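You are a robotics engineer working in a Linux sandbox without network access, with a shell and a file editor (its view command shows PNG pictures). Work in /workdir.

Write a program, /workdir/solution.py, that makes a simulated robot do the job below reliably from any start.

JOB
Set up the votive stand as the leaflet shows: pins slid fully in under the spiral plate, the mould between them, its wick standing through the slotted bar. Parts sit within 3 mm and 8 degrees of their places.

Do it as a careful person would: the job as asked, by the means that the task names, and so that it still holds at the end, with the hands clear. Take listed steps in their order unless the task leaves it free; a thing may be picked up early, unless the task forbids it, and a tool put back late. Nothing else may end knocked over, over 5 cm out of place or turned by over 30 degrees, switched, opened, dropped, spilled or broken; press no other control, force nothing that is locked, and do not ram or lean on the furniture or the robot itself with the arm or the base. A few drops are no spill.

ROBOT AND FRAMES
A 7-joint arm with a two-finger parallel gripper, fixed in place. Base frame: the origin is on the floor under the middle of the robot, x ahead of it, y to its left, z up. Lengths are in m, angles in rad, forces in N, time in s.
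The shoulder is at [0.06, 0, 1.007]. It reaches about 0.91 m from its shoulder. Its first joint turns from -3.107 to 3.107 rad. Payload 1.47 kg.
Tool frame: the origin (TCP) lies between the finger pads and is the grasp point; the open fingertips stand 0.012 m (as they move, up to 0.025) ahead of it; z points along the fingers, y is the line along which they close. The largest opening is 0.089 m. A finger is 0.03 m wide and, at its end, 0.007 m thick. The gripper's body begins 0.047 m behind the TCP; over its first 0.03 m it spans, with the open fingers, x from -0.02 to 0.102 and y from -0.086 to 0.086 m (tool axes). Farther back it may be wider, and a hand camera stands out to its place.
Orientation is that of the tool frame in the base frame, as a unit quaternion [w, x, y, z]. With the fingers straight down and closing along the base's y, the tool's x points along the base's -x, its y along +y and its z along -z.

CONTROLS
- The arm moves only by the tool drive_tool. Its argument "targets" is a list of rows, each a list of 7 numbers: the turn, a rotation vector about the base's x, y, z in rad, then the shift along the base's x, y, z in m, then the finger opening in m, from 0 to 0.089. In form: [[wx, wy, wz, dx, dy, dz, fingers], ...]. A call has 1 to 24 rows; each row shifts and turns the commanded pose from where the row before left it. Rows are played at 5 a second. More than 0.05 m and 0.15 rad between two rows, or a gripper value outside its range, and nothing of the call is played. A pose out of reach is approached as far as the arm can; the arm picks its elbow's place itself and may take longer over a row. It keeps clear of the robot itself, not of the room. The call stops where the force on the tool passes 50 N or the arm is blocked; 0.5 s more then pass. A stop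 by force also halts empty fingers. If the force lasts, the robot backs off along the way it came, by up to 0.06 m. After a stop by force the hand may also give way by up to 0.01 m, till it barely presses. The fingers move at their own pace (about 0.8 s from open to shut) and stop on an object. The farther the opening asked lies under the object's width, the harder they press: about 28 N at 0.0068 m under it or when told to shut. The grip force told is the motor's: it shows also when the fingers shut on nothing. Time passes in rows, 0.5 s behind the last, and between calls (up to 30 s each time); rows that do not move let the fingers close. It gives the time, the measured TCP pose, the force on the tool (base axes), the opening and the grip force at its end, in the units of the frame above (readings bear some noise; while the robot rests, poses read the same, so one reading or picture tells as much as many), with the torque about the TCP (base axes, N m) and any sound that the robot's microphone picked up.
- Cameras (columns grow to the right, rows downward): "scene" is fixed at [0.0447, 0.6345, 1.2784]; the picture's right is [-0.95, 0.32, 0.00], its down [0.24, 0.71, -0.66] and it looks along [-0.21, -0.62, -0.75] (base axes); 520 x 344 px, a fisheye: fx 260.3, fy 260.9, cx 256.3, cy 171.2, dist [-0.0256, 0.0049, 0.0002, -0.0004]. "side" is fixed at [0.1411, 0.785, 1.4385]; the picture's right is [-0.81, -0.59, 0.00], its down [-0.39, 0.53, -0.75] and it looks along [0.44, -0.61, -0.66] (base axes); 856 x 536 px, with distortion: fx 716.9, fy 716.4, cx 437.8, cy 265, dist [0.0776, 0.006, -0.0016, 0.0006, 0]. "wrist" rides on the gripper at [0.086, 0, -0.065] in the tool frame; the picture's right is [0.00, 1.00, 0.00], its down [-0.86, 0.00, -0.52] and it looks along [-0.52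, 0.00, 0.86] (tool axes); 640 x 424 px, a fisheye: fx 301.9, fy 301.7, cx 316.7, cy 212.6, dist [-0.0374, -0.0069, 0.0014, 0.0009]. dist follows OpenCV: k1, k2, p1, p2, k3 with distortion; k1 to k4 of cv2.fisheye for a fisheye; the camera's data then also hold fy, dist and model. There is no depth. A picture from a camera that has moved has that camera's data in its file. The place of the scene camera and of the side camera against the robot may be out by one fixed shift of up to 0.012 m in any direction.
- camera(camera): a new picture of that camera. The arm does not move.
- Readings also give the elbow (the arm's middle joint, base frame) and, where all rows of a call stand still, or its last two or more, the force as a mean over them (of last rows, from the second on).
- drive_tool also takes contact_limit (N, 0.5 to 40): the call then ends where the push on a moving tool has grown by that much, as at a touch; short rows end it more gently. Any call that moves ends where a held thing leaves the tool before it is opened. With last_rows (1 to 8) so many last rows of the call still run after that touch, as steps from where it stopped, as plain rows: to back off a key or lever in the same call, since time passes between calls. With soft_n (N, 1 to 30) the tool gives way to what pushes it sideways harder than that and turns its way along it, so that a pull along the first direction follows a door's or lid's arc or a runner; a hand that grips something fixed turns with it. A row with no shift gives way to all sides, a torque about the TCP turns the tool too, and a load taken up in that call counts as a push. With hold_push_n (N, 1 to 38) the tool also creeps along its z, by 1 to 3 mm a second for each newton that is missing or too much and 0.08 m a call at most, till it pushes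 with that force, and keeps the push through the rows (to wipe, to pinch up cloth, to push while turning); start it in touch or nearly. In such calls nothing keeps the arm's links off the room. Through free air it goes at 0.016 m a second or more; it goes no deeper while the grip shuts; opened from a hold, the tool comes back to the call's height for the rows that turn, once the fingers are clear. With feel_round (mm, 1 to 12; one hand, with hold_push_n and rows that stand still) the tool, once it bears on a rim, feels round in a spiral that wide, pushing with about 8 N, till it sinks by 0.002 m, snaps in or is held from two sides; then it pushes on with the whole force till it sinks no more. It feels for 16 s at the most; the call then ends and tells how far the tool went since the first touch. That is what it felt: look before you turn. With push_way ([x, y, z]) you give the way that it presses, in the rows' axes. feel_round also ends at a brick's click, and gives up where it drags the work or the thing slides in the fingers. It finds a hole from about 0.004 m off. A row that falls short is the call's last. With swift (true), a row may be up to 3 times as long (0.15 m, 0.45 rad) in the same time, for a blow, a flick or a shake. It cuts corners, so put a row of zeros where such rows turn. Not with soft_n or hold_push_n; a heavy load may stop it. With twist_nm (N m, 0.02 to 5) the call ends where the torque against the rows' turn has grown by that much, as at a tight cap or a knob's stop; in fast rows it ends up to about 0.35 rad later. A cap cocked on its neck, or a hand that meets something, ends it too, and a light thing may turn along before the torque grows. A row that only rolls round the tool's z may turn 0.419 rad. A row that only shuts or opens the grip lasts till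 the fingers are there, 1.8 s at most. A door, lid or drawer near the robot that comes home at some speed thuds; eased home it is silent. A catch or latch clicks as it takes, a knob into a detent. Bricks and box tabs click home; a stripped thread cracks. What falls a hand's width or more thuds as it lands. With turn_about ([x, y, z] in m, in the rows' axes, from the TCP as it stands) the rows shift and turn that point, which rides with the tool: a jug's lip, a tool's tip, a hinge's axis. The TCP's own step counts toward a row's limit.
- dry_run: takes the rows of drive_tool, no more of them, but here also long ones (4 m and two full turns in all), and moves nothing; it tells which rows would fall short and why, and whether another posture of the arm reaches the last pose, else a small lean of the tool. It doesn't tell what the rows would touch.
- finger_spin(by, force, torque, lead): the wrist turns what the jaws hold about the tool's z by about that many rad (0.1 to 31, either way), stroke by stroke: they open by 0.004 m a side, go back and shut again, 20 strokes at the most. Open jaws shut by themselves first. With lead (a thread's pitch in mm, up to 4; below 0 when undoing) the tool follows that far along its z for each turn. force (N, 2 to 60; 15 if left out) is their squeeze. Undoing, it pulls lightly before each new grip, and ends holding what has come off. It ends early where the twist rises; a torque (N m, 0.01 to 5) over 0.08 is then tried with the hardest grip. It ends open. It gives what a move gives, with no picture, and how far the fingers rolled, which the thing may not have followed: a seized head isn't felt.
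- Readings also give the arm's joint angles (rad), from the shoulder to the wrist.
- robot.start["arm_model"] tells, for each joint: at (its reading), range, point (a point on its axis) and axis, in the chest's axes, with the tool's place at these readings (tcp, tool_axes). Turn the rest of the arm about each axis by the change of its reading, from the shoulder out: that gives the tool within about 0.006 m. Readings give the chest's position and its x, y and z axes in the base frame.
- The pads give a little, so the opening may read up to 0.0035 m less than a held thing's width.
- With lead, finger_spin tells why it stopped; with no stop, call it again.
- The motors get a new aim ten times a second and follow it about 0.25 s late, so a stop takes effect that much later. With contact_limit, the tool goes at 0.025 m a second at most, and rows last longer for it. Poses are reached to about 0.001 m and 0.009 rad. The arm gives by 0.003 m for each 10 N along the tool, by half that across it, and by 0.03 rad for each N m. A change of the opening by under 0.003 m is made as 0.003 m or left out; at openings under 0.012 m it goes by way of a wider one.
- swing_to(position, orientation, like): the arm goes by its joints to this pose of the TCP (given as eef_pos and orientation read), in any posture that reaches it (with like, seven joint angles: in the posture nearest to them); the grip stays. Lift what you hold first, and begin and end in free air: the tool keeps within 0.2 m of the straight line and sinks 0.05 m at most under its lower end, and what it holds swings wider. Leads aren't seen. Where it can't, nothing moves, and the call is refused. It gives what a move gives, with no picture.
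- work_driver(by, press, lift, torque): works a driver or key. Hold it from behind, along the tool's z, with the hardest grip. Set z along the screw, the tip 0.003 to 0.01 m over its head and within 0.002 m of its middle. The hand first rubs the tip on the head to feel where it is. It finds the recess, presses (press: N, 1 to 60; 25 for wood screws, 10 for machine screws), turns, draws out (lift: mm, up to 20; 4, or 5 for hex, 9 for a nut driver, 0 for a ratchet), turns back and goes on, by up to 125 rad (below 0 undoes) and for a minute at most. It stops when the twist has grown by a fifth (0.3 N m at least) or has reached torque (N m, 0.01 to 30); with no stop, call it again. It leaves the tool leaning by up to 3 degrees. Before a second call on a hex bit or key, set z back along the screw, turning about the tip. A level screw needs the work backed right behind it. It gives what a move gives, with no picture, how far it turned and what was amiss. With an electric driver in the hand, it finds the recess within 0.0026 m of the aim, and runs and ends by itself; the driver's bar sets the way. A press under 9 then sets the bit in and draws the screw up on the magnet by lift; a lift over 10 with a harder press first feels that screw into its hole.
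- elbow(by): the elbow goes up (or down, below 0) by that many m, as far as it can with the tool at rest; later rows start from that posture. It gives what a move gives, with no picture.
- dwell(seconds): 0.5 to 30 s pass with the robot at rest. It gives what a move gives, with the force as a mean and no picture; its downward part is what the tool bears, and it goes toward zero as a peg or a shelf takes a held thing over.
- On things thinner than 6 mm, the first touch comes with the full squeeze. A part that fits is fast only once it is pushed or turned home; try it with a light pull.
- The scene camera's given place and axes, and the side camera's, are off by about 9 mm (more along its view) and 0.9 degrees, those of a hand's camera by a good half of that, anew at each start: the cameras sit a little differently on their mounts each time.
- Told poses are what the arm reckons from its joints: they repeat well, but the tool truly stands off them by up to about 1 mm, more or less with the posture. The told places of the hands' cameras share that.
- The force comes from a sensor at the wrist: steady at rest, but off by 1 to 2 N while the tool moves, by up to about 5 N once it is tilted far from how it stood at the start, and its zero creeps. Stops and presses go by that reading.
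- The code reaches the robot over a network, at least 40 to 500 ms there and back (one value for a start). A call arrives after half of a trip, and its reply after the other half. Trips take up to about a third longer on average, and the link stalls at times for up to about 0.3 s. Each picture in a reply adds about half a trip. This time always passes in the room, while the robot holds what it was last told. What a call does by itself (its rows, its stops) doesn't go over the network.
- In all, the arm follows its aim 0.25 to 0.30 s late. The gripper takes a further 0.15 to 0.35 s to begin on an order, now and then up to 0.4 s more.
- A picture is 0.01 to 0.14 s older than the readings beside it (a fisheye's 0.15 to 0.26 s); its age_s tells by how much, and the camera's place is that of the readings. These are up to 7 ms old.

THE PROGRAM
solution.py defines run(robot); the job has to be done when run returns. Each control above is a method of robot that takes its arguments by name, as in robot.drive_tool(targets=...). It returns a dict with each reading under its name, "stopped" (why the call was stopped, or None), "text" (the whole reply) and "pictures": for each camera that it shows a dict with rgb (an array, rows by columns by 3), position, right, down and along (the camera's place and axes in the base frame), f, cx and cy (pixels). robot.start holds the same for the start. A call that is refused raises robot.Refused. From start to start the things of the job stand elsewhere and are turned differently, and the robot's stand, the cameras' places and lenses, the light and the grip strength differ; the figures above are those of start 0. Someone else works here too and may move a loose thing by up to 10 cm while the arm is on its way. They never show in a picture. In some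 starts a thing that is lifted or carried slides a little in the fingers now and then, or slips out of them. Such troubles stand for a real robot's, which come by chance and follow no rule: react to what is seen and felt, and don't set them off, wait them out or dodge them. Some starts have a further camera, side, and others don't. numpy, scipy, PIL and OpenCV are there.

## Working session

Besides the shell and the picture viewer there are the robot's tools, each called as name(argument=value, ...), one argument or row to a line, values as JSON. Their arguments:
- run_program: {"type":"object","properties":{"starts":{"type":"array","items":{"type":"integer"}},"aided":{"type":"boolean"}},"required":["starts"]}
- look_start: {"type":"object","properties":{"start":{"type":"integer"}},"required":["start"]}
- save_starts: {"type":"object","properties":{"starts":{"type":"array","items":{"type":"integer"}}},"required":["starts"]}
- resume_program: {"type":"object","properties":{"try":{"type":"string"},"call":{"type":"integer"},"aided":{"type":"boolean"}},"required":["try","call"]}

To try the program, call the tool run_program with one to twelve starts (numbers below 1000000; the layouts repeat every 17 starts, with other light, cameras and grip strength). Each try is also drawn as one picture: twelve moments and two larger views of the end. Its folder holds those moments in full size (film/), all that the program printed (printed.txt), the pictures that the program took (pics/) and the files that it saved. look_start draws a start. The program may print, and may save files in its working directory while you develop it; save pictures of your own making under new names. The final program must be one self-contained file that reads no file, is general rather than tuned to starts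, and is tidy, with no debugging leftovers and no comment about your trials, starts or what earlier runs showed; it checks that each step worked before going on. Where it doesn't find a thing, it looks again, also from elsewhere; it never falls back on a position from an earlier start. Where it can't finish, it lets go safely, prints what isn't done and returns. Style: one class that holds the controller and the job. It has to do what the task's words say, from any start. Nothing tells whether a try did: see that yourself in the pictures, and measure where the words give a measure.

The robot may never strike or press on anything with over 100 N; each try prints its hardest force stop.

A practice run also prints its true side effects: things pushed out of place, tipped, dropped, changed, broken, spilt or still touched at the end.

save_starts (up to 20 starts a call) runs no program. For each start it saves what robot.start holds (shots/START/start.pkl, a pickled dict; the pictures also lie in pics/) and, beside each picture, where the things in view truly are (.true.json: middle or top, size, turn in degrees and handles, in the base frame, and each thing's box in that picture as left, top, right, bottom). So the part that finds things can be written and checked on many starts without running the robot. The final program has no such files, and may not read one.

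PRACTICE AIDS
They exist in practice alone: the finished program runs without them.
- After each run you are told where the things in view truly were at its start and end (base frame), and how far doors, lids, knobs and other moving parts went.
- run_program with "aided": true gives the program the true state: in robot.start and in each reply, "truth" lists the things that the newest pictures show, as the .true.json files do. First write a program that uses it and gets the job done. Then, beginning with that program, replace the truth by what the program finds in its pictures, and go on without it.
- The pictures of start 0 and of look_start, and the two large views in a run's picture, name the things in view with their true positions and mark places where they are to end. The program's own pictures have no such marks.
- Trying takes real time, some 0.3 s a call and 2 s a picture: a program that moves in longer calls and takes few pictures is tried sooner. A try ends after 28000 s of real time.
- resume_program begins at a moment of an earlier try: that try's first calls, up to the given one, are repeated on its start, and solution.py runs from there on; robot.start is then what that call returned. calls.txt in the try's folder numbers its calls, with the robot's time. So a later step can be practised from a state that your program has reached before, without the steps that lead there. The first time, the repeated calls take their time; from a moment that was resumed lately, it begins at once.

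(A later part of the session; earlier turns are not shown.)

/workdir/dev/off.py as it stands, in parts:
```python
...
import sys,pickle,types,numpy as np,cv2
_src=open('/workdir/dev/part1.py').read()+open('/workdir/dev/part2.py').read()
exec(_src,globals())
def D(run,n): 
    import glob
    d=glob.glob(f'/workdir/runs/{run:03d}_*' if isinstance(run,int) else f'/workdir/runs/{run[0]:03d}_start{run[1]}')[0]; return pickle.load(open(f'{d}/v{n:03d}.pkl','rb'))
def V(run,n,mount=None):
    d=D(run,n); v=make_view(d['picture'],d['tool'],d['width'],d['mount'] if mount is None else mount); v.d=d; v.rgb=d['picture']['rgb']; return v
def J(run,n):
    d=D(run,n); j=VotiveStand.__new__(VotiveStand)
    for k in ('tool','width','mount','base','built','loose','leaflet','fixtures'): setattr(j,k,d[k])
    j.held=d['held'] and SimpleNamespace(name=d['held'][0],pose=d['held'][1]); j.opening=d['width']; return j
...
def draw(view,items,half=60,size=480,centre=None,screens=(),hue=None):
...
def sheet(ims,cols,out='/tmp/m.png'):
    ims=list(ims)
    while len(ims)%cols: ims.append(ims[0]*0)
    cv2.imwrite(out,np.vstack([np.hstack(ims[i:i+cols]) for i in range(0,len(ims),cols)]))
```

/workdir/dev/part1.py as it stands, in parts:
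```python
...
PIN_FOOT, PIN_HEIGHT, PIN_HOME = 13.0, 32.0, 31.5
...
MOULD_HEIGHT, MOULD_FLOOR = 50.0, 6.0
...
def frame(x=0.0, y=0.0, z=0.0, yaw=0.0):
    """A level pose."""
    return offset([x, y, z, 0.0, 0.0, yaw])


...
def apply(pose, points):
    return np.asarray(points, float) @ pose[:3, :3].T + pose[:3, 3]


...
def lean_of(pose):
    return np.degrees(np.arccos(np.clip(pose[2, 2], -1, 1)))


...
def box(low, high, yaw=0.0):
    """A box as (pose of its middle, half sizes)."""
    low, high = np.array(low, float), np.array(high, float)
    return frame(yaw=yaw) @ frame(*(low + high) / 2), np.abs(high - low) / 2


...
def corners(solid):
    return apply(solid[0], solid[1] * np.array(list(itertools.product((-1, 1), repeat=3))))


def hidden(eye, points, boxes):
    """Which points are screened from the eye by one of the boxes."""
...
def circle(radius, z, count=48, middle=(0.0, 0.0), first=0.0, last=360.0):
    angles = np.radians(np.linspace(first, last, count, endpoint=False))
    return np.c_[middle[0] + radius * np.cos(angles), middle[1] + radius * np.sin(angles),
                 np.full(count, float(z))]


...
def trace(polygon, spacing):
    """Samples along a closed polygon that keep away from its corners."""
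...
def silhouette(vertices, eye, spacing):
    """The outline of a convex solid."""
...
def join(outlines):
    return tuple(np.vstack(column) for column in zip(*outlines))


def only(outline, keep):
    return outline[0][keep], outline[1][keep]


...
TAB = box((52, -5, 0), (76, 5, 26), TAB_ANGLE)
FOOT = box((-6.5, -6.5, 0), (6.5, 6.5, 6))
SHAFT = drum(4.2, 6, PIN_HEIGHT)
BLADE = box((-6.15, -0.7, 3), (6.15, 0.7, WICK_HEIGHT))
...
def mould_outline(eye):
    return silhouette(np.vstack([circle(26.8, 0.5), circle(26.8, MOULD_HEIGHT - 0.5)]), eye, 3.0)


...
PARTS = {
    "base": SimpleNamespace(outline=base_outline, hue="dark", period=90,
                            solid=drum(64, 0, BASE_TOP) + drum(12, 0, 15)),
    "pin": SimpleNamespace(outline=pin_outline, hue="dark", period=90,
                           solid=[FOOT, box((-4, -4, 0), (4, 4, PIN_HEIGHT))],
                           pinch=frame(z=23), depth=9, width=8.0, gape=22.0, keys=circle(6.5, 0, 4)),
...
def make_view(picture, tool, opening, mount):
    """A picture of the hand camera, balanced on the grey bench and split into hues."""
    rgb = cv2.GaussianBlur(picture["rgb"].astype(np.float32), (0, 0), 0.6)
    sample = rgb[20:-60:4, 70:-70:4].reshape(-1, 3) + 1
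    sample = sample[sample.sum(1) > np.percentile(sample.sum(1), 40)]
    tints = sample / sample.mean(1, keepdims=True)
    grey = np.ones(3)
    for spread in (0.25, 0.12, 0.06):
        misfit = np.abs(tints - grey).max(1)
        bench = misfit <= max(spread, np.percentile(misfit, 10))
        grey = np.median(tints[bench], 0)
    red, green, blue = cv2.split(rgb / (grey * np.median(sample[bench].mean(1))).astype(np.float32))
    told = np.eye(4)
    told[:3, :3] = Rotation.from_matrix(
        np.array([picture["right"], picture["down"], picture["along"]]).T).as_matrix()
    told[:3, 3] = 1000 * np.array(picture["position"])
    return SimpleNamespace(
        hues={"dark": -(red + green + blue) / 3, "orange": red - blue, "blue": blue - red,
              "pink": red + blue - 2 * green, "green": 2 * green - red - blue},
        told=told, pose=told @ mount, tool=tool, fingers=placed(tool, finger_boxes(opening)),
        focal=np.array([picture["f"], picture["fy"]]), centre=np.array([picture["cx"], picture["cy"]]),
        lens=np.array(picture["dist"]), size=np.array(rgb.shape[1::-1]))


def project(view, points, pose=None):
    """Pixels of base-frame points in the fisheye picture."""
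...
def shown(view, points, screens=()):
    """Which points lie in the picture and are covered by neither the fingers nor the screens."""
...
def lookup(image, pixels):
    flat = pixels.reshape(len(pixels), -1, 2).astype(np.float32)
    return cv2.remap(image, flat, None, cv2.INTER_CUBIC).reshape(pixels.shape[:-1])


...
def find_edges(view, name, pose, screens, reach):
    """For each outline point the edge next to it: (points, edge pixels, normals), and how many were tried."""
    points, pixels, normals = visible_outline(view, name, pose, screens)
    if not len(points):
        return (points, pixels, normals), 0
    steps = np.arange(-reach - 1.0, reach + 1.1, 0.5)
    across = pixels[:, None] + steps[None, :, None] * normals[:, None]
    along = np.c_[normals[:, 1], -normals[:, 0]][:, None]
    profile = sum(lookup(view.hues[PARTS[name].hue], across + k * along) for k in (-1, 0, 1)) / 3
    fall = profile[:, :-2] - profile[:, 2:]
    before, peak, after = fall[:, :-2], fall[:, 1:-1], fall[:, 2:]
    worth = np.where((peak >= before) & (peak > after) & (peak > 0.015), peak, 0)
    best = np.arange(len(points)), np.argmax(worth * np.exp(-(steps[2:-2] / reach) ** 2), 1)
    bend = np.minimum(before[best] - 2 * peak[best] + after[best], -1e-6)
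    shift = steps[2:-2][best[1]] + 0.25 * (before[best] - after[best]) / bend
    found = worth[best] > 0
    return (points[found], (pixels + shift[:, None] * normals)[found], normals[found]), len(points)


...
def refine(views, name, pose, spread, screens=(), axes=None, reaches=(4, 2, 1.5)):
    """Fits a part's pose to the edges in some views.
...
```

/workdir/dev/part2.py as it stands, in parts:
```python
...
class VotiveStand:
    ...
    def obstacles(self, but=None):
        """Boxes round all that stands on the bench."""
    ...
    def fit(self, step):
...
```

run_program(
  starts=[0,3,4],
  aided=true,
)

```text
start 0: the program ran to its end; ended at 415 s after 241 calls; force stops 0; side effects: none; picture: runs/011_start0/film.png
truly, at the start (base frame, m): sliding pin middle [0.518, 0.394, 0.736], turned -93.0 degrees; sliding pin middle [0.538, 0.477, 0.736], turned -67.0 degrees; sliding pin middle [0.456, 0.396, 0.736], turned -72.0 degrees; sliding pin middle [0.653, 0.503, 0.736], turned -82.0 degrees; spiral plate middle [0.454, 0.151, 0.733], turned -120.0 degrees; votive mould middle [0.666, 0.411, 0.745], turned 107.0 degrees; short wooden wick middle [0.672, 0.175, 0.763], turned -90.0 degrees; slotted bar middle [0.672, 0.065, 0.735], turned -90.0 degrees
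truly, at the end (base frame, m): sliding pin middle [0.594, 0.359, 0.746], turned -104.0 degrees; sliding pin middle [0.499, 0.351, 0.736], turned -78.0 degrees; sliding pin middle [0.629, 0.291, 0.734], turned -160.0 degrees; sliding pin middle [0.55, 0.309, 0.735], turned 2.0 degrees; spiral plate middle [0.454, 0.151, 0.733], turned -120.0 degrees; votive mould middle [0.632, 0.408, 0.747], turned 178.0 degrees; short wooden wick middle [0.6, 0.229, 0.73], turned -161.0 degrees; slotted bar middle [0.608, 0.244, 0.734], turned -99.0 degrees; votive stand leaflet middle [0.817, 0.288, 0.848], turned -88.0 degrees; pouring bridge middle [0.662, 0.785, 0.732], turned -90.0 degrees
.0 -> 16.0 force 18.9 F [0.0, 0.2, 0.6] 
[ 316.1] look 45 (670.90,65.60,766.70 yaw 89.9 lean 0.2) w 16.0 F [-0.1, 0.5, 0.1]
[ 316.1]    refine bar [45] (671.24,65.37,738.96 yaw 90.0 lean 0.0) -> (671.66,65.33,739.28 yaw 90.2 lean 0.3) support 0.82
[ 324.6] set_fingers 56.0 -> 56.1 force 0.1 F [-0.2, 0.3, 0.3] 
[ 331.0] look 46 (600.40,252.40,835.60 yaw 163.8 lean 0.3) w 56.1 F [-0.4, 0.5, 0.1]
[ 336.4] look 47 (614.90,264.00,836.10 yaw 93.9 lean 0.4) w 56.1 F [-0.1, 0.3, 0.1]
[ 341.8] look 48 (633.40,254.20,835.00 yaw 24.1 lean 0.3) w 56.1 F [-0.4, 0.4, 0.3]
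[ 347.2] look 49 (628.30,233.90,836.10 yaw -46.2 lean 0.3) w 56.1 F [0.0, 0.4, 0.3]
[ 352.7] look 50 (608.80,231.00,834.80 yaw -116.2 lean 0.4) w 56.1 F [0.0, 0.3, 0.1]
DROP bar 46 50 [616.7, 246.6, 718.4]
[ 352.7] plan mould pick (662.37,409.57,772.27 yaw 30.0 lean 10.0) place (583.71,299.19,832.27 yaw 30.1 lean 10.0) 
[ 355.2] set_fingers 70.0 -> 70.0 force 0.1 F [-0.3, 0.2, 0.1] 
[ 362.4] look 51 (663.10,410.60,822.10 yaw 30.2 lean 9.9) w 70.0 F [0.0, 0.3, 0.0]
[ 362.4]    refine mould [51] (665.34,410.71,718.36 yaw 45.0 lean 0.0) -> (665.26,410.85,718.36 yaw 45.0 lean 0.0) support 0.91
[ 365.4] look 52 (662.80,409.60,798.30 yaw 29.7 lean 10.1) w 70.0 F [-0.3, 1.0, -0.1]
[ 365.4]    refine mould [52] (665.26,410.85,718.36 yaw 45.0 lean 0.0) -> (665.43,410.82,718.36 yaw 45.0 lean 0.0) support 0.86
[ 369.0] settle miss [ 0.29 -0.23 -0.28] turn [-0.26  0.19  0.24] 
[ 371.4] drive {'contact_limit': 4} -> (664.10,409.60,771.80 yaw 30.3 lean 9.7) miss [ 0.3  0.1 -0.5]  F [-0.2, 0.3, 0.0] w 70.0  
[ 373.6] set_fingers 46.0 -> 49.6 force 12.1 F [-0.3, 0.7, 2.4] 
[ 376.3] look 53 (664.20,409.10,780.30 yaw 30.2 lean 9.6) w 49.3 F [0.1, 0.1, -1.0]
[ 376.3]    refine held mould [53] (665.46,410.02,725.76 yaw 45.0 lean 0.1) -> (665.56,409.34,725.28 yaw 45.0 lean 1.1) support 0.91
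[ 384.7] set_fingers 89 -> 88.7 force 0.1 F [-0.2, 0.2, 0.1] 
[ 386.1] drive {} -> (646.10,354.00,854.00 yaw 29.5 lean 24.8) miss [ -1.    0.2 -17.9]  F [-0.2, 0.3, 0.0] w 88.7  
[ 392.5] look 54 (618.00,349.00,836.00 yaw -106.6 lean 0.1) w 88.7 F [-0.5, 0.4, 0.1]
[ 397.9] look 55 (637.20,355.00,836.40 yaw -37.4 lean 0.2) w 88.7 F [0.0, 0.5, 0.0]
[ 403.4] look 56 (638.00,375.10,835.20 yaw 33.1 lean 0.1) w 88.7 F [0.2, 0.1, 0.6]
[ 408.8] look 57 (619.10,381.80,835.30 yaw 102.9 lean 0.3) w 88.7 F [0.0, 0.4, 0.1]
[ 414.2] look 58 (606.40,367.40,835.10 yaw 173.0 lean 0.1) w 88.7 F [-0.3, 0.8, -0.1]
DROP mould 54 58 [623.2, 365.3, 718.4]
[]

start 3: the program ran to its end; ended at 528 s after 267 calls; force stops 0; side effects: none; picture: runs/011_start3/film.png
truly, at the start (base frame, m): sliding pin middle [0.619, 0.373, 0.736], turned -33.0 degrees; sliding pin middle [0.628, 0.451, 0.736], turned 68.0 degrees; sliding pin middle [0.558, 0.393, 0.736], turned -125.0 degrees; sliding pin middle [0.435, 0.325, 0.736], turned 162.0 degrees; spiral plate middle [0.419, 0.153, 0.733], turned 149.0 degrees; votive mould middle [0.72, 0.425, 0.745], turned 102.0 degrees; short wooden wick middle [0.672, 0.125, 0.763], turned -90.0 degrees; slotted bar middle [0.672, 0.015, 0.735], turned -90.0 degrees
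truly, at the end (base frame, m): sliding pin middle [0.559, 0.255, 0.734], turned -63.0 degrees; sliding pin middle [0.63, 0.259, 0.735], turned 76.0 degrees; sliding pin middle [0.5, 0.3, 0.736], turned -79.0 degrees; sliding pin middle [0.595, 0.307, 0.746], turned 177.0 degrees; spiral plate middle [0.419, 0.153, 0.733], turned 149.0 degrees; votive mould middle [0.638, 0.37, 0.747], turned 178.0 degrees; short wooden wick middle [0.621, 0.161, 0.725], turned 137.0 degrees; slotted bar middle [0.659, 0.191, 0.728], turned -103.0 degrees; votive stand leaflet middle [0.831, 0.153, 0.848], turned -93.0 degrees; pouring bridge middle [0.662, 0.735, 0.732], turned -90.0 degrees
9.10 yaw 89.8 lean 0.3) miss [-0.1 -0.1  0.4]  F [0.3, -0.3, -0.4] w 28.1  
[ 418.1] set_fingers 8.0 -> 16.0 force 20.6 F [0.2, -0.5, -0.2] 
[ 420.9] look 55 (672.30,11.60,767.70 yaw 89.8 lean 0.4) w 16.0 F [0.6, -0.3, -0.2]
[ 420.9]    refine bar [55] (672.23,11.59,739.93 yaw 89.8 lean 0.1) -> (672.31,12.39,740.11 yaw 89.6 lean 1.6) support 0.89
[ 430.4] set_fingers 56.0 -> 55.9 force 0.1 F [0.3, -0.4, -0.1] 
[ 437.4] look 56 (602.20,201.40,835.20 yaw 159.3 lean 0.3) w 55.9 F [0.2, -0.2, 0.3]
[ 443.4] look 57 (618.20,213.50,836.70 yaw 89.4 lean 0.3) w 55.9 F [0.2, -0.5, -0.1]
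[ 449.4] look 58 (634.50,201.80,836.90 yaw 19.3 lean 0.0) w 55.9 F [0.1, -0.4, 0.1]
[ 455.4] look 59 (628.00,182.80,836.60 yaw -50.8 lean 0.3) w 55.9 F [0.7, 0.1, -0.1]
[ 461.4] look 60 (609.20,180.80,836.70 yaw -120.6 lean 0.3) w 55.9 F [0.3, -0.2, -0.2]
DROP bar 56 60 [617.6, 195.9, 719.2]
[ 461.4] plan mould pick (715.71,423.11,772.93 yaw 15.0 lean 20.0) place (582.15,248.42,832.93 yaw 14.9 lean 20.0) 
[ 464.2] set_fingers 70.0 -> 69.9 force 0.1 F [0.3, -0.1, -0.1] 
[ 471.5] look 61 (716.20,422.50,822.50 yaw 15.0 lean 20.3) w 69.9 F [0.4, -0.2, -0.5]
[ 471.5]    refine mould [61] (720.18,424.30,719.23 yaw 45.0 lean 0.0) -> (719.77,424.41,719.23 yaw 45.0 lean 0.0) support 1.00
[ 475.1] look 62 (715.20,423.80,798.50 yaw 15.0 lean 19.7) w 69.9 F [0.4, 0.1, -0.4]
[ 475.1]    refine mould [62] (719.77,424.41,719.23 yaw 45.0 lean 0.0) -> (719.80,424.36,719.23 yaw 45.0 lean 0.0) support 1.00
[ 477.0] settle miss [-0.28  0.02  0.71] turn [ 0.24 -0.32  0.45] 
[ 479.6] drive {'contact_limit': 4} -> (714.90,423.00,771.30 yaw 15.5 lean 20.4) miss [-0.1 -0.1 -1.6]  F [0.8, -0.2, -0.2] w 69.9  
[ 482.2] set_fingers 46.0 -> 50.2 force 12.3 F [-0.1, -0.4, 2.2] 
[ 485.2] look 63 (715.20,422.60,780.50 yaw 15.5 lean 20.4) w 49.8 F [0.4, 0.1, -0.9]
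[ 485.2]    refine held mould [63] (719.90,423.66,727.43 yaw 45.0 lean 0.0) -> (720.06,423.48,727.26 yaw 45.0 lean 0.2) support 0.96
[ 495.1] set_fingers 89 -> 88.9 force 0.0 F [0.3, -0.1, 0.1] 
[ 503.1] look 64 (618.50,297.50,836.50 yaw -111.0 lean 0.2) w 88.9 F [0.2, -0.2, -0.1]
[ 509.1] look 65 (637.50,303.50,836.70 yaw -40.9 lean 0.1) w 88.9 F [0.5, -0.4, -0.2]
[ 515.1] look 66 (639.40,323.60,836.40 yaw 29.2 lean 0.1) w 88.9 F [0.2, -0.2, 0.2]
[ 521.0] look 67 (621.70,331.70,836.40 yaw 99.2 lean 0.3) w 88.9 F [0.2, -0.1, -0.1]
[ 526.9] look 68 (606.10,317.80,836.70 yaw 169.0 lean 0.0) w 88.9 F [0.4, -0.3, 0.1]
DROP mould 64 68 [624.1, 314.6, 719.2]
[]

start 4: the program ran to its end; ended at 416 s after 268 calls; force stops 0; side effects: none; picture: runs/011_start4/film.png
truly, at the start (base frame, m): sliding pin middle [0.503, 0.308, 0.736], turned -91.0 degrees; sliding pin middle [0.588, 0.32, 0.736], turned -121.0 degrees; sliding pin middle [0.657, 0.304, 0.736], turned -50.0 degrees; sliding pin middle [0.644, 0.343, 0.736], turned 13.0 degrees; spiral plate middle [0.464, 0.058, 0.733], turned -137.0 degrees; votive mould middle [0.753, 0.308, 0.745], turned 120.0 degrees; short wooden wick middle [0.722, 0.075, 0.763], turned -90.0 degrees; slotted bar middle [0.722, -0.035, 0.735], turned -90.0 degrees
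truly, at the end (base frame, m): sliding pin middle [0.678, 0.19, 0.734], turned -161.0 degrees; sliding pin middle [0.547, 0.25, 0.736], turned -78.0 degrees; sliding pin middle [0.61, 0.209, 0.734], turned -52.0 degrees; sliding pin middle [0.65, 0.295, 0.725], turned -14.0 degrees; spiral plate middle [0.464, 0.058, 0.733], turned -137.0 degrees; votive mould middle [0.693, 0.311, 0.747], turned 179.0 degrees; short wooden wick middle [0.618, 0.092, 0.759], turned -89.0 degrees; slotted bar middle [0.671, 0.143, 0.733], turned -60.0 degrees; votive stand leaflet middle [0.926, 0.177, 0.848], turned -91.0 degrees; small funnel middle [0.637, 0.63, 0.745], turned 90.0 degrees; weight pin middle [0.582, 0.63, 0.754], turned 90.0 degrees; pouring bridge middle [0.712, 0.685, 0.732], turned -90.0 degrees
]
[ 331.6]    refine bar [55] (721.69,-35.18,739.96 yaw 90.1 lean 0.0) -> (721.56,-34.98,740.42 yaw 89.8 lean 0.5) support 0.87
[ 339.0] set_fingers 56.0 -> 56.0 force 0.0 F [0.4, 0.0, -0.3] 
[ 344.6] look 56 (652.10,154.70,838.40 yaw 153.3 lean 0.2) w 56.0 F [0.2, 0.0, -0.2]
[ 349.4] look 57 (669.80,163.40,837.10 yaw 83.7 lean 0.3) w 56.0 F [0.2, -0.1, -0.3]
[ 354.1] look 58 (684.00,150.50,837.20 yaw 14.0 lean 0.3) w 56.0 F [0.3, 0.0, -0.3]
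[ 358.9] look 59 (676.30,132.60,837.20 yaw -56.7 lean 0.4) w 56.0 F [0.5, 0.3, -0.1]
[ 363.6] look 60 (657.40,132.40,837.40 yaw -126.3 lean 0.1) w 56.0 F [0.1, 0.0, 0.1]
DROP bar 56 60 [667.3, 146.8, 719.8]
[ 363.6] plan mould pick (748.15,308.00,773.46 yaw 15.0 lean 20.0) place (631.85,199.26,833.46 yaw 15.0 lean 20.0) 
[ 365.6] set_fingers 70.0 -> 69.9 force 0.1 F [0.2, 0.0, 0.2] 
[ 372.3] look 61 (748.60,308.30,823.00 yaw 14.9 lean 19.9) w 69.9 F [0.3, -0.3, -0.4]
[ 372.3]    refine mould [61] (752.62,309.20,719.76 yaw 45.0 lean 0.0) -> (752.82,308.71,719.76 yaw 45.0 lean 0.0) support 1.00
[ 374.7] look 62 (748.30,307.40,799.20 yaw 15.0 lean 20.2) w 69.9 F [0.2, -0.3, 0.1]
[ 374.7]    refine mould [62] (752.82,308.71,719.76 yaw 45.0 lean 0.0) -> (752.80,308.53,719.76 yaw 45.0 lean 0.0) support 0.99
[ 375.7] settle miss [ 0.21  0.26 -0.35] turn [-0.04 -0.22 -0.07] 
[ 378.0] drive {'contact_limit': 4} -> (748.40,307.60,773.10 yaw 15.0 lean 20.2) miss [-0.1  0.  -0.4]  F [0.1, -0.3, -0.2] w 69.9  
[ 379.6] set_fingers 46.0 -> 49.9 force 10.4 F [0.7, -0.2, 1.3] 
[ 381.8] look 63 (748.40,308.10,781.80 yaw 15.0 lean 20.2) w 49.9 F [0.1, 0.0, -1.2]
[ 381.8]    refine held mould [63] (752.28,309.03,727.66 yaw 44.9 lean 0.2) -> (752.68,309.29,727.84 yaw 44.9 lean 0.5) support 1.00
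[ 387.9] drive {} -> (692.20,274.10,815.40 yaw 15.7 lean 7.7) miss [-2.2 -1.1  1.5]  F [0.4, -0.3, -1.3] w 49.9  
[ 389.6] set_fingers 89 -> 88.7 force 0.1 F [0.4, -0.1, -0.1] 
[ 390.8] drive {} -> (691.20,273.70,855.90 yaw 15.7 lean 7.3) miss [ -1.1  -0.7 -19.7]  F [0.4, 0.0, 0.1] w 88.7  
[ 396.6] look 64 (665.40,249.50,836.20 yaw -116.5 lean 0.0) w 88.7 F [0.5, 0.2, -0.2]
[ 401.4] look 65 (686.10,252.80,837.60 yaw -46.7 lean 0.3) w 88.7 F [0.0, -0.2, -0.3]
[ 406.1] look 66 (689.80,272.40,836.30 yaw 23.2 lean 0.2) w 88.7 F [0.4, 0.2, -0.1]
[ 410.8] look 67 (672.50,282.20,837.20 yaw 93.5 lean 0.1) w 88.7 F [0.4, 0.0, -0.3]
[ 415.8] look 68 (657.70,270.40,837.40 yaw 163.6 lean 0.3) w 88.7 F [0.5, 0.3, 0.1]
DROP mould 64 68 [673.8, 265.4, 719.8]
[]
```

```bash
cd /workdir; grep -h -E 'DROP|FAILED' runs/011_start0/printed.txt runs/011_start3/printed.txt runs/011_start4/printed.txt; cat > /tmp/a.py <<'E'
import sys; sys.path.insert(0,'/workdir/dev')
from off import *
ims=[]
for s in (0,3,4):
    L=[l.split() for l in open(f'/workdir/runs/011_start{s}/printed.txt') if l.startswith('DROP')]
    for l in (L[3],L[-2],L[-1]):
        v=V((11,s),int(l[3])-1); ims.append(draw(v,[],170,520,(320,200)))
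sheet(ims,3)
print(D((11,0),50)['truth'])
E
python3 /tmp/a.py | cut -c1-1500
```

```text
DROP pin 15 19 [627.7, 300.3, 718.4]
DROP pin 23 27 [545.7, 300.3, 718.4]
FAILED pin the arm stopped in row 1: the held thing left the tool; the commanded pose is now the measured one
DROP pin 34 38 [499.1, 350.3, 718.4]
FAILED wick the arm stopped in row 7: the held thing left the tool; the commanded pose is now the measured one
DROP bar 46 50 [616.7, 246.6, 718.4]
DROP mould 54 58 [623.2, 365.3, 718.4]
DROP pin 15 19 [628.6, 249.6, 719.2]
DROP pin 23 27 [546.6, 249.6, 719.2]
DROP pin 31 35 [597.0, 308.5, 719.2]
DROP pin 39 43 [500.0, 299.6, 719.2]
DROP wick 48 52 [567.5, 141.3, 719.2]
DROP bar 56 60 [617.6, 195.9, 719.2]
DROP mould 64 68 [624.1, 314.6, 719.2]
DROP pin 15 19 [678.3, 200.5, 719.8]
DROP pin 23 27 [596.3, 200.5, 719.8]
DROP pin 31 35 [646.7, 259.4, 719.8]
DROP pin 39 43 [549.7, 250.5, 719.8]
DROP wick 48 52 [617.2, 92.1, 719.8]
DROP bar 56 60 [667.3, 146.8, 719.8]
DROP mould 64 68 [673.8, 265.4, 719.8]
[{'name': 'sliding pin', 'centre': [0.597, 0.361, 0.746], 'size': [0.013, 0.013, 0.032], 'yaw': -97.0, 'tilt': 0, 'foot_top_z': [0.73, 0.762]}, {'name': 'sliding pin', 'centre': [0.499, 0.351, 0.736], 'size': [0.013, 0.013, 0.032], 'yaw': -78.0, 'tilt': 0, 'foot_top_z': [0.72, 0.752]}, {'name': 'sliding pin', 'centre': [0.629, 0.291, 0.734], 'size': [0.013, 0.013, 0.032], 'yaw': -160.0, 'tilt': 80, 'foot_top_z': [0.723, 0.746]}, {'name': 'sliding pin', 'centre': [0.55, 0.309, 0.735], 'size': [0.013, 0.013, 0.032], 'yaw': 2.0, 'tilt': 74, 'foot_top_z': [0.723, 0.746]}, {'name': 'spiral plate', 'centre': [0.454, 0.151, 0.733], 'size': [0.133, 0.116, 0.026], 'yaw': -120.0, 'tilt': 0, 'foot_top_z': [0.72, 0.746], 'handles': [[0.412, 0.113, 0.737]]}, {'name': 'votive mould',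 'centre': [0.666, 0.411, 0.745], 'size': [0.054, 0.054, 0.05], 'yaw': 107.0, 'tilt': 0, 'foot_top_z': [0.72, 0.77]}, {'name': 'short wooden wick', 'centre': [0.6, 0.229, 0.73], 'size': [0.018, 0.018, 0.078], 'yaw': -161.0, 'tilt': 88, 'foot_top_z': [0.72, 0.741]}, {'name': 'slotted bar', 'centre': [0.608, 0.244, 0.734], 'size': [0.09, 0.016, 0.007], 'yaw': -99.0, 'tilt': 5, 'foot_top_z': [0.73, 0.739]}, {'name': 'votive stand leaflet', 'centre': [0.817, 0.288, 0.848], 'size': [0.42, 0.188, 0.257], 'yaw': -88.0, 'tilt': 0, 'foot_top_z': [0.72, 0.977]}]
```

View /tmp/m.png

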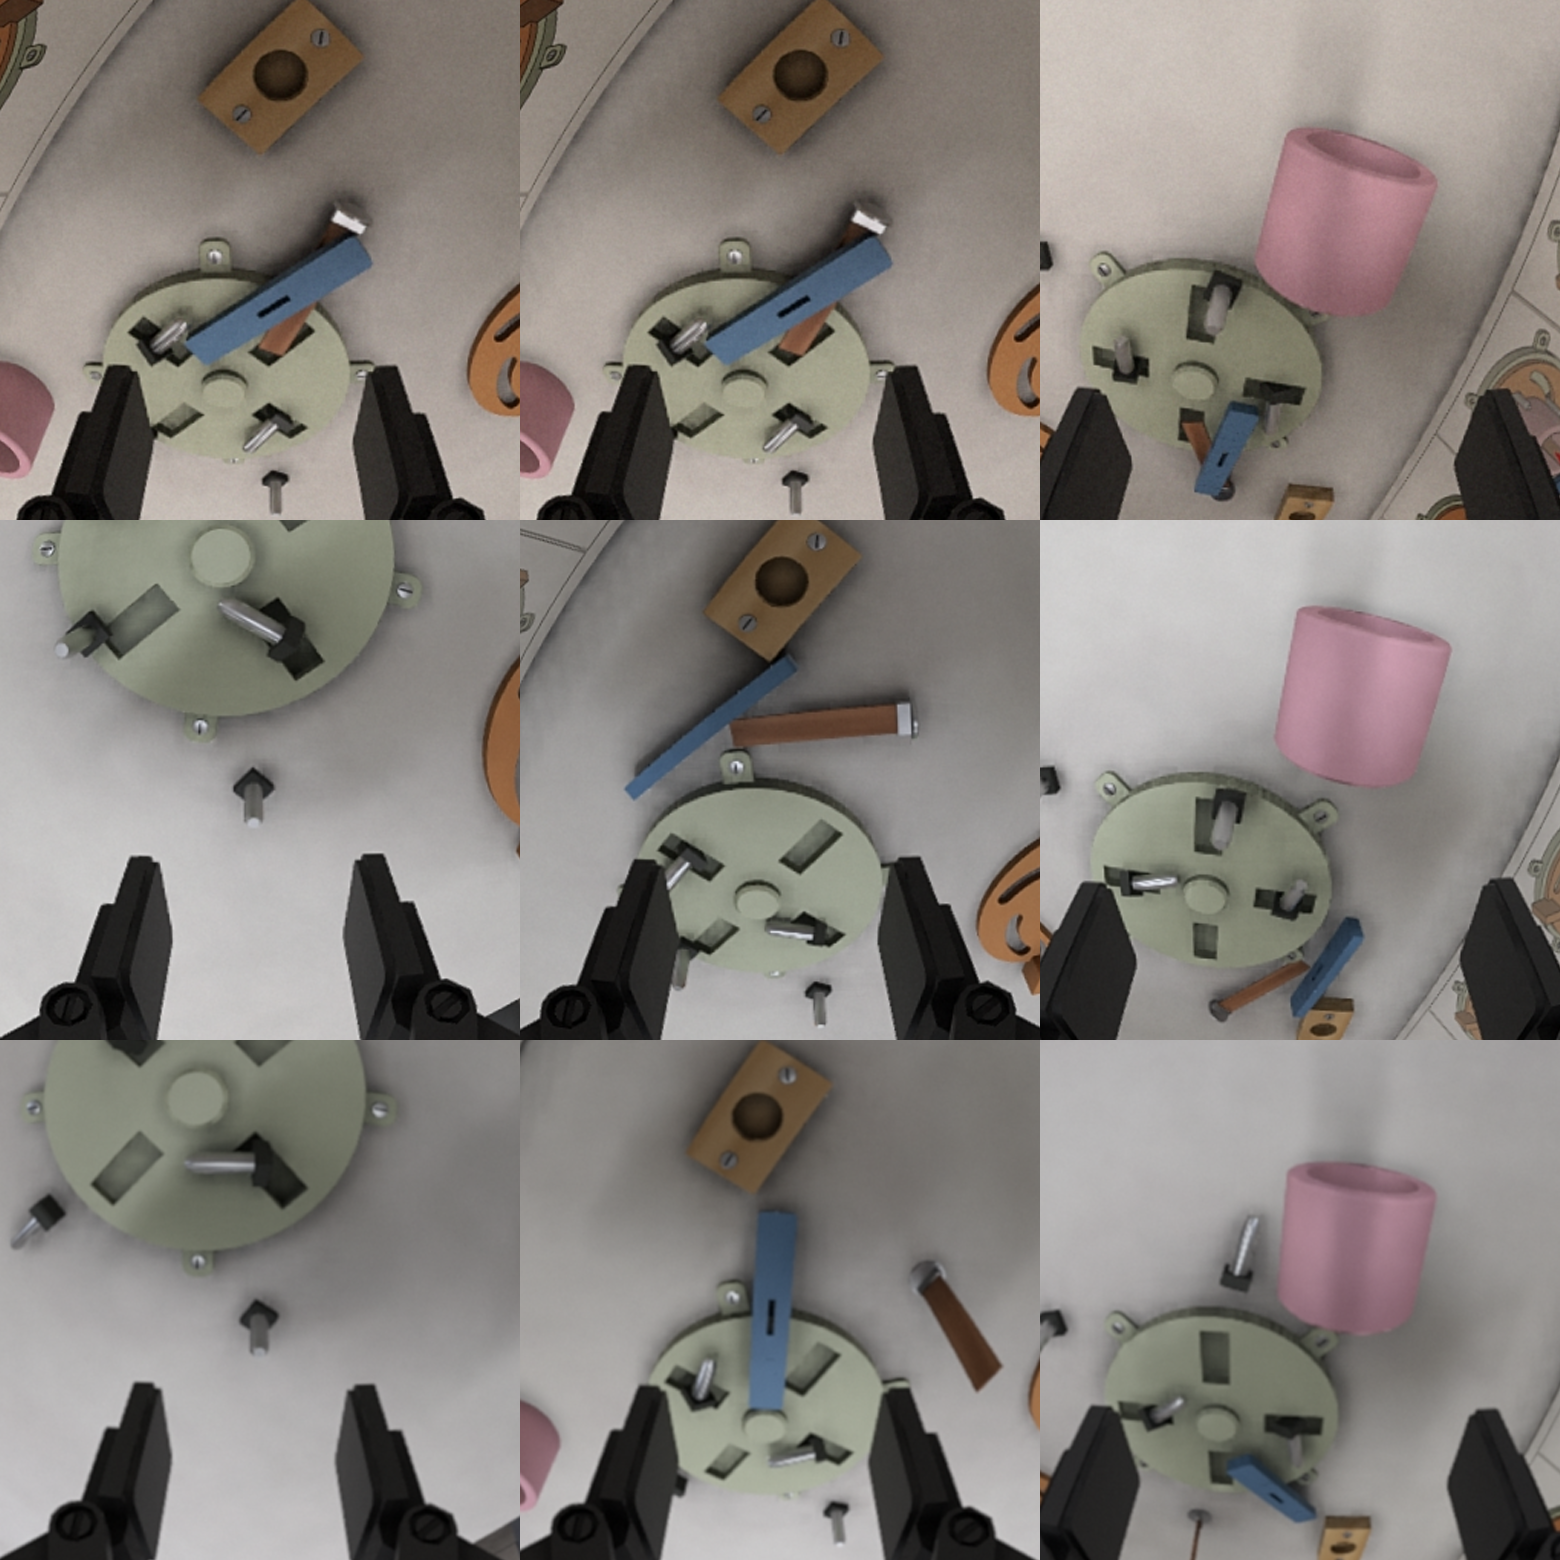

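```bash
cd /workdir; cat > /tmp/a.py <<'E'
import sys; sys.path.insert(0,'/workdir/dev')
from off import *
ims=[]
for run,n in (((11,3),26),((11,4),42),((11,0),26),((11,4),67)):
    v=V(run,n); c=(320,200); h=90
    light=-v.hues['dark']
    around=cv2.medianBlur(np.clip(light*128,0,255).astype(np.uint8),51)/128
    v.hues['a']=(light/around-1)*0.7
    v.hues['g']=v.hues['green']/np.maximum(light,.15)*1.5
    v.hues['o']=v.hues['orange']/np.maximum(light,.15)*1.5
    ims+=[draw(v,[],h,400,c),draw(v,[],h,400,c,hue='a'),draw(v,[],h,400,c,hue='g'),draw(v,[],h,400,c,hue='o')]
sheet(ims,4)
E
python3 /tmp/a.py
```

```text
/tmp/a.py:8: RuntimeWarning: divide by zero encountered in divide
  v.hues['a']=(light/around-1)*0.7
/tmp/a.py:8: RuntimeWarning: invalid value encountered in divide
  v.hues['a']=(light/around-1)*0.7
/workdir/dev/off.py:17: RuntimeWarning: invalid value encountered in cast
  src=view.rgb if hue is None else np.dstack([np.clip(128+250*view.hues[hue],0,255).astype(np.uint8)]*3)
```

View /tmp/m.png

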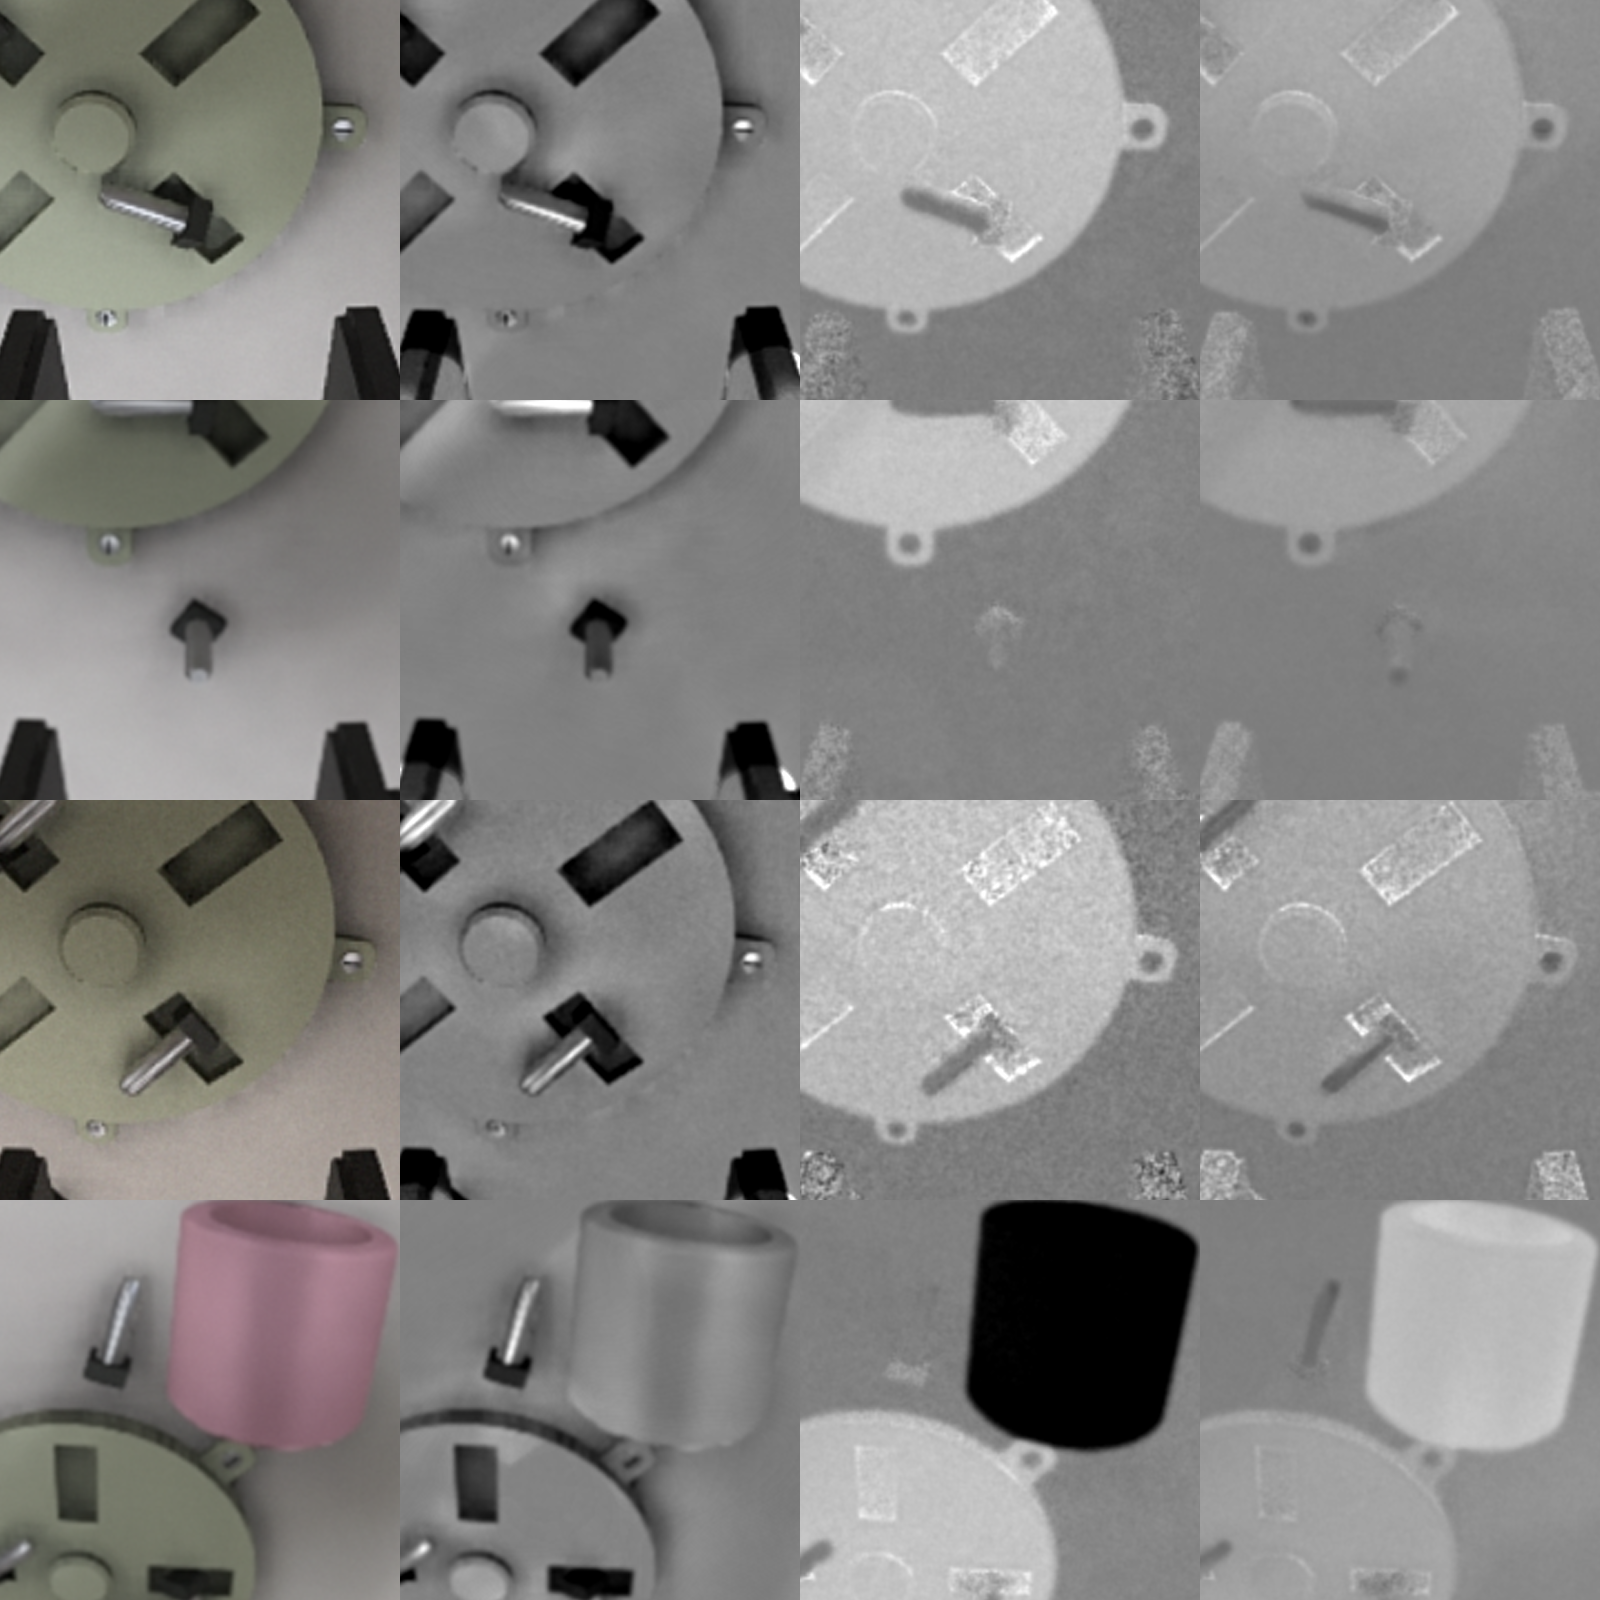

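```bash
cd /workdir; cat > dev/stray.py <<'E'
def lattice(xs, ys, zs):
    return np.array(list(itertools.product(xs, ys, zs)), float)


def fallen_pin_outline(eye):
    shaft = silhouette(np.vstack([circle(4, 6, 20), circle(4, 28, 20), circle(2.5, PIN_HEIGHT, 10)]), eye, 1.5)
    foot = silhouette(corners(FOOT), eye, 1.5)
    return join([only(foot, ~hidden(eye, foot[0], SHAFT)), only(shaft, ~hidden(eye, shaft[0], [FOOT]))])


def fallen_mould_outline(eye):
    rim = trace(circle(21, MOULD_HEIGHT)[::-1], 3.0)
    return join([mould_outline(eye), only(rim, np.full(len(rim[0]), eye[2] > MOULD_HEIGHT + 20))])


def fallen_wick_outline(eye):
    blade = silhouette(corners(BLADE), eye, 3.0)
    foot = silhouette(np.vstack([circle(9, 0, 20), circle(9, 1, 20)]), eye, 2.0)
    return join([only(blade, blade[0][:, 2] > 5), only(foot, ~hidden(eye, foot[0], [BLADE]))])


PARTS["fallen pin"] = SimpleNamespace(outline=fallen_pin_outline, hue="any", stuff={
    "black": lattice((-5, 0, 5), (-5, 0, 5), (1.5, 4.5)), "metal": lattice((-1.6, 1.6), (-1.6, 1.6), range(9, 31, 4))})
PARTS["fallen plate"] = SimpleNamespace(outline=plate_outline, hue="orange", stuff={
    "orange": np.vstack([circle(16, 3, 8), circle(55, 3, 20), apply(TAB[0], lattice((-8, 0, 9), [0], (-10, 0, 10)))])})
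PARTS["fallen mould"] = SimpleNamespace(outline=fallen_mould_outline, hue="any", stuff={
    "pink": np.vstack([circle(25.5, z, 16) for z in (1.5, 48.5)])})
PARTS["fallen wick"] = SimpleNamespace(outline=fallen_wick_outline, hue="any", stuff={
    "orange": lattice((-5, 5), [0], np.linspace(10, 77, 14))})
PARTS["fallen bar"] = SimpleNamespace(outline=bar_outline, hue="blue", stuff={
    "blue": lattice(np.linspace(-44, 44, 8), (-7, 7), (1, 6))})


def material(view, name):
    """How much each pixel looks like a material, from -1 to 1."""
    def around(image):
        return cv2.medianBlur(np.clip(64 + 96 * image, 0, 255).astype(np.uint8), 51) / 96 - 2 / 3

    light = np.maximum(-view.hues["dark"], 0.15)
    tints = {hue: cv2.GaussianBlur(view.hues[hue], (0, 0), 0.8) / light for hue in ("orange", "pink", "blue", "green")}
    shade = light / np.maximum(around(light), 0.15)
    if name == "black":
        evidence = np.minimum((0.6 - shade) / 0.1, (0.2 - tints["green"]) / 0.05)
    elif name == "metal":
        odd = np.max([np.abs(shade - 1) / 0.15, (around(tints["green"]) - tints["green"]) / 0.05,
                      (around(tints["orange"]) - tints["orange"]) / 0.1], 0)
        evidence = np.min([2 * odd - 2, (shade - 0.4) / 0.1, (0.17 - tints["green"]) / 0.05], 0)
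    else:
        evidence = (tints[name] - {"orange": 0.35, "pink": 0.25, "blue": 0.2}[name]) / 0.1
    return np.clip(evidence, -1, 1).astype(np.float32)


def hunt(views, name, low, high, screens):
    """Finds a part that may lie in any way within a box; returns its pose and the outline's support.

    The views vote on the material in each cell of the box. Random poses then climb towards the cells
    that suit them, and the edges in the pictures decide between the best.
    """
    look, cell, random = "fallen " + name, 1.5, np.random.default_rng(0)
    cells = np.stack(np.meshgrid(*map(np.arange, low, high, [cell] * 3), indexing="ij"), -1)
    flat = cells.reshape(len(cells), -1, 3)
    votes = dict.fromkeys(PARTS[look].stuff, 0.0)
    for view in views:
        pixels, seen = project(view, flat), shown(view, flat, screens)
        for stuff in votes:
            vote = lookup(material(view, stuff), pixels)
            votes[stuff] += (seen * (vote + np.minimum(vote, 0)) / len(views)).reshape(cells.shape[:3])
    padded = {stuff: np.pad(volume, 1, constant_values=-2) for stuff, volume in votes.items()}
    middle = np.vstack(list(PARTS[look].stuff.values())).mean(0)

    def worth(turns, places):
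        total = 0.0
        for stuff, points in PARTS[look].stuff.items():
            at = (points - middle) @ turns.swapaxes(-1, -2) + places[..., None, :]
            index = np.clip(np.rint((at - low) / cell).astype(int) + 1, 0, np.array(cells.shape[:3]) + 1)
            total += padded[stuff][index[..., 0], index[..., 1], index[..., 2]].mean(-1)
        return total / len(padded)

    stuff, points = next(iter(PARTS[look].stuff.items()))
    odds = np.maximum(votes[stuff].ravel(), 0) ** 2 + 1e-9
    turns = Rotation.random(40000, random_state=random).as_matrix()
    places = (random.choice(cells.reshape(-1, 3), len(turns), p=odds / odds.sum())
              - (turns @ random.choice(points - middle, len(turns))[..., None])[..., 0])
    for count, size in zip((600, 600, 300, 300, *[150] * 12), np.geomspace(5, 0.6, 16)):
        best = np.argsort(-worth(turns, places))[:count]
        steps = size * random.normal(size=(count, 40, 6)) * (np.arange(40) > 0)[:, None]
        turns = (Rotation.from_rotvec(3 * steps[..., 3:].reshape(-1, 3), degrees=True).as_matrix()
                 .reshape(count, 40, 3, 3) @ turns[best, None])
        places = places[best, None] + 0.6 * steps[..., :3]
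        best = np.arange(count), np.argmax(worth(turns, places), 1)
        turns, places = turns[best], places[best]
    fits = []
    merits = worth(turns, places)
    for k in np.argsort(-merits)[:60:2]:
        pose = frame(*(places[k] - turns[k] @ middle))
        pose[:3, :3] = turns[k]
        pose, support = refine(views, look, pose, [3, 3, 3, 8, 8, 15], screens, pose @ frame(*middle), (8, 5, 3, 2, 1.5))
        fits.append((pose, support, worth(pose[:3, :3], apply(pose, middle)), merits[k]))
    return sorted(fits, key=lambda fit: -fit[1] - 0.5 * fit[2])
E
python3 - <<'E'
p=open('/workdir/dev/part1.py').read()
p=p.replace('''    red, green, blue = cv2.split(rgb / (grey * np.median(sample[bench].mean(1))).astype(np.float32))
''','''    rgb /= grey * np.median(sample[bench].mean(1))
    red, green, blue = cv2.split(rgb)
''')
p=p.replace('''"green": 2 * green - red - blue},''','''"green": 2 * green - red - blue, "any": rgb / 8},''')
p=p.replace('''    return cv2.remap(image, flat, None, cv2.INTER_CUBIC).reshape(pixels.shape[:-1])''','''    return cv2.remap(image, flat, None, cv2.INTER_CUBIC).reshape(pixels.shape[:-1] + image.shape[2:])''')
p=p.replace('''    fall = profile[:, :-2] - profile[:, 2:]
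''','''    fall = profile[:, :-2] - profile[:, 2:]
    fall = fall if fall.ndim == 2 else norm(fall, axis=-1)
''')
open('/workdir/dev/part1.py','w').write(p)
E
cat > dev/t_hunt.py <<'E'
import sys,time,json; sys.path.insert(0,'/workdir/dev')
from off import *
exec(open('/workdir/dev/stray.py').read())
TN={'pin':'sliding pin','plate':'spiral plate','mould':'votive mould','wick':'short wooden wick','bar':'slotted bar'}
H={'pin':16,'plate':13,'mould':25,'wick':39,'bar':3.5}
def cases(run,starts):
    for s in starts:
        for l in open(f'/workdir/runs/{run:03d}_start{s}/printed.txt'):
            if l.startswith('DROP'):
                w=l.split(None,4); yield (run,s),w[1],range(int(w[2]),int(w[3])+1),np.array(json.loads(w[4]))
def test(cs):
    ims=[]
    for run,name,ns,spot in cs:
        views=[V(run,n) for n in ns]; j=J(run,ns[0]); t=time.time()
        r={'pin':45}.get(name,110)
        fits=hunt(views,name,spot+[-r,-r,0],spot+[r,r,{'pin':55,'wick':110}.get(name,90)],j.obstacles())
        pose=fits[0][0]; c=apply(pose,[0,0,H[name]])
        T=min((t for v in views for t in v.d['truth'] if t['name']==TN[name]),key=lambda t:norm(1000*np.array(t['centre'])-c))
        print(run,name,'err',np.round(c-1000*np.array(T['centre']),1),'tilt %.0f/%d'%(lean_of(pose),T['tilt']),' '.join('%.2f/%.2f/%.2f'%f[1:] for f in fits[:2]),'%.1fs'%(time.time()-t),flush=True)
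        h={'pin':40}.get(name,90)
        ims+=[draw(v,[('fallen '+name,pose)],h,260,project(v,c[None])[0],j.obstacles()) for v in (views[1],views[-1])]
    sheet(ims,6)
if __name__=='__main__':
    test([c for c in cases(int(sys.argv[1]),map(int,sys.argv[2].split(','))) if c[1] in sys.argv[3].split(',')])
E
python3 dev/t_hunt.py 11 0,3,4 pin
```

```text
(11, 0) pin err [-1.2 -0.5 -1.6] tilt 70/70 0.58/0.63/0.79 0.57/0.63/0.76 5.1s
(11, 0) pin err [-1.   0.1 -1.5] tilt 75/74 0.59/0.73/0.79 0.59/0.72/0.80 4.7s
(11, 0) pin err [-0.7 -0.8 -0.6] tilt 1/0 0.78/0.10/0.31 0.78/0.10/0.30 4.5s
(11, 3) pin err [ 0.1 -0.1  0.7] tilt 66/71 0.49/0.65/0.77 0.49/0.64/0.77 4.9s
(11, 3) pin err [ 0.  -1.1 -1. ] tilt 88/86 0.53/0.75/0.88 0.52/0.75/0.88 4.8s
(11, 3) pin err [-0.2 -0.4  0.7] tilt 0/0 0.76/0.31/0.32 0.76/0.31/0.32 4.7s
(11, 3) pin err [-0.5 -0.1  0.5] tilt 0/0 0.79/0.12/0.35 0.79/0.11/0.35 4.6s
(11, 4) pin err [-0.   0.7  0.5] tilt 82/81 0.34/0.76/0.83 0.32/0.71/0.84 5.0s
(11, 4) pin err [ 0.7 -0.3  0.7] tilt 79/82 0.47/0.70/0.80 0.47/0.70/0.80 4.8s
(11, 4) pin err [ -4.4 -24.6   3.1] tilt 84/96 0.49/0.34/0.43 0.49/0.28/0.43 4.6s
(11, 4) pin err [-0.4  0.4  0.7] tilt 1/0 0.75/0.16/0.34 0.75/0.16/0.34 4.6s
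```

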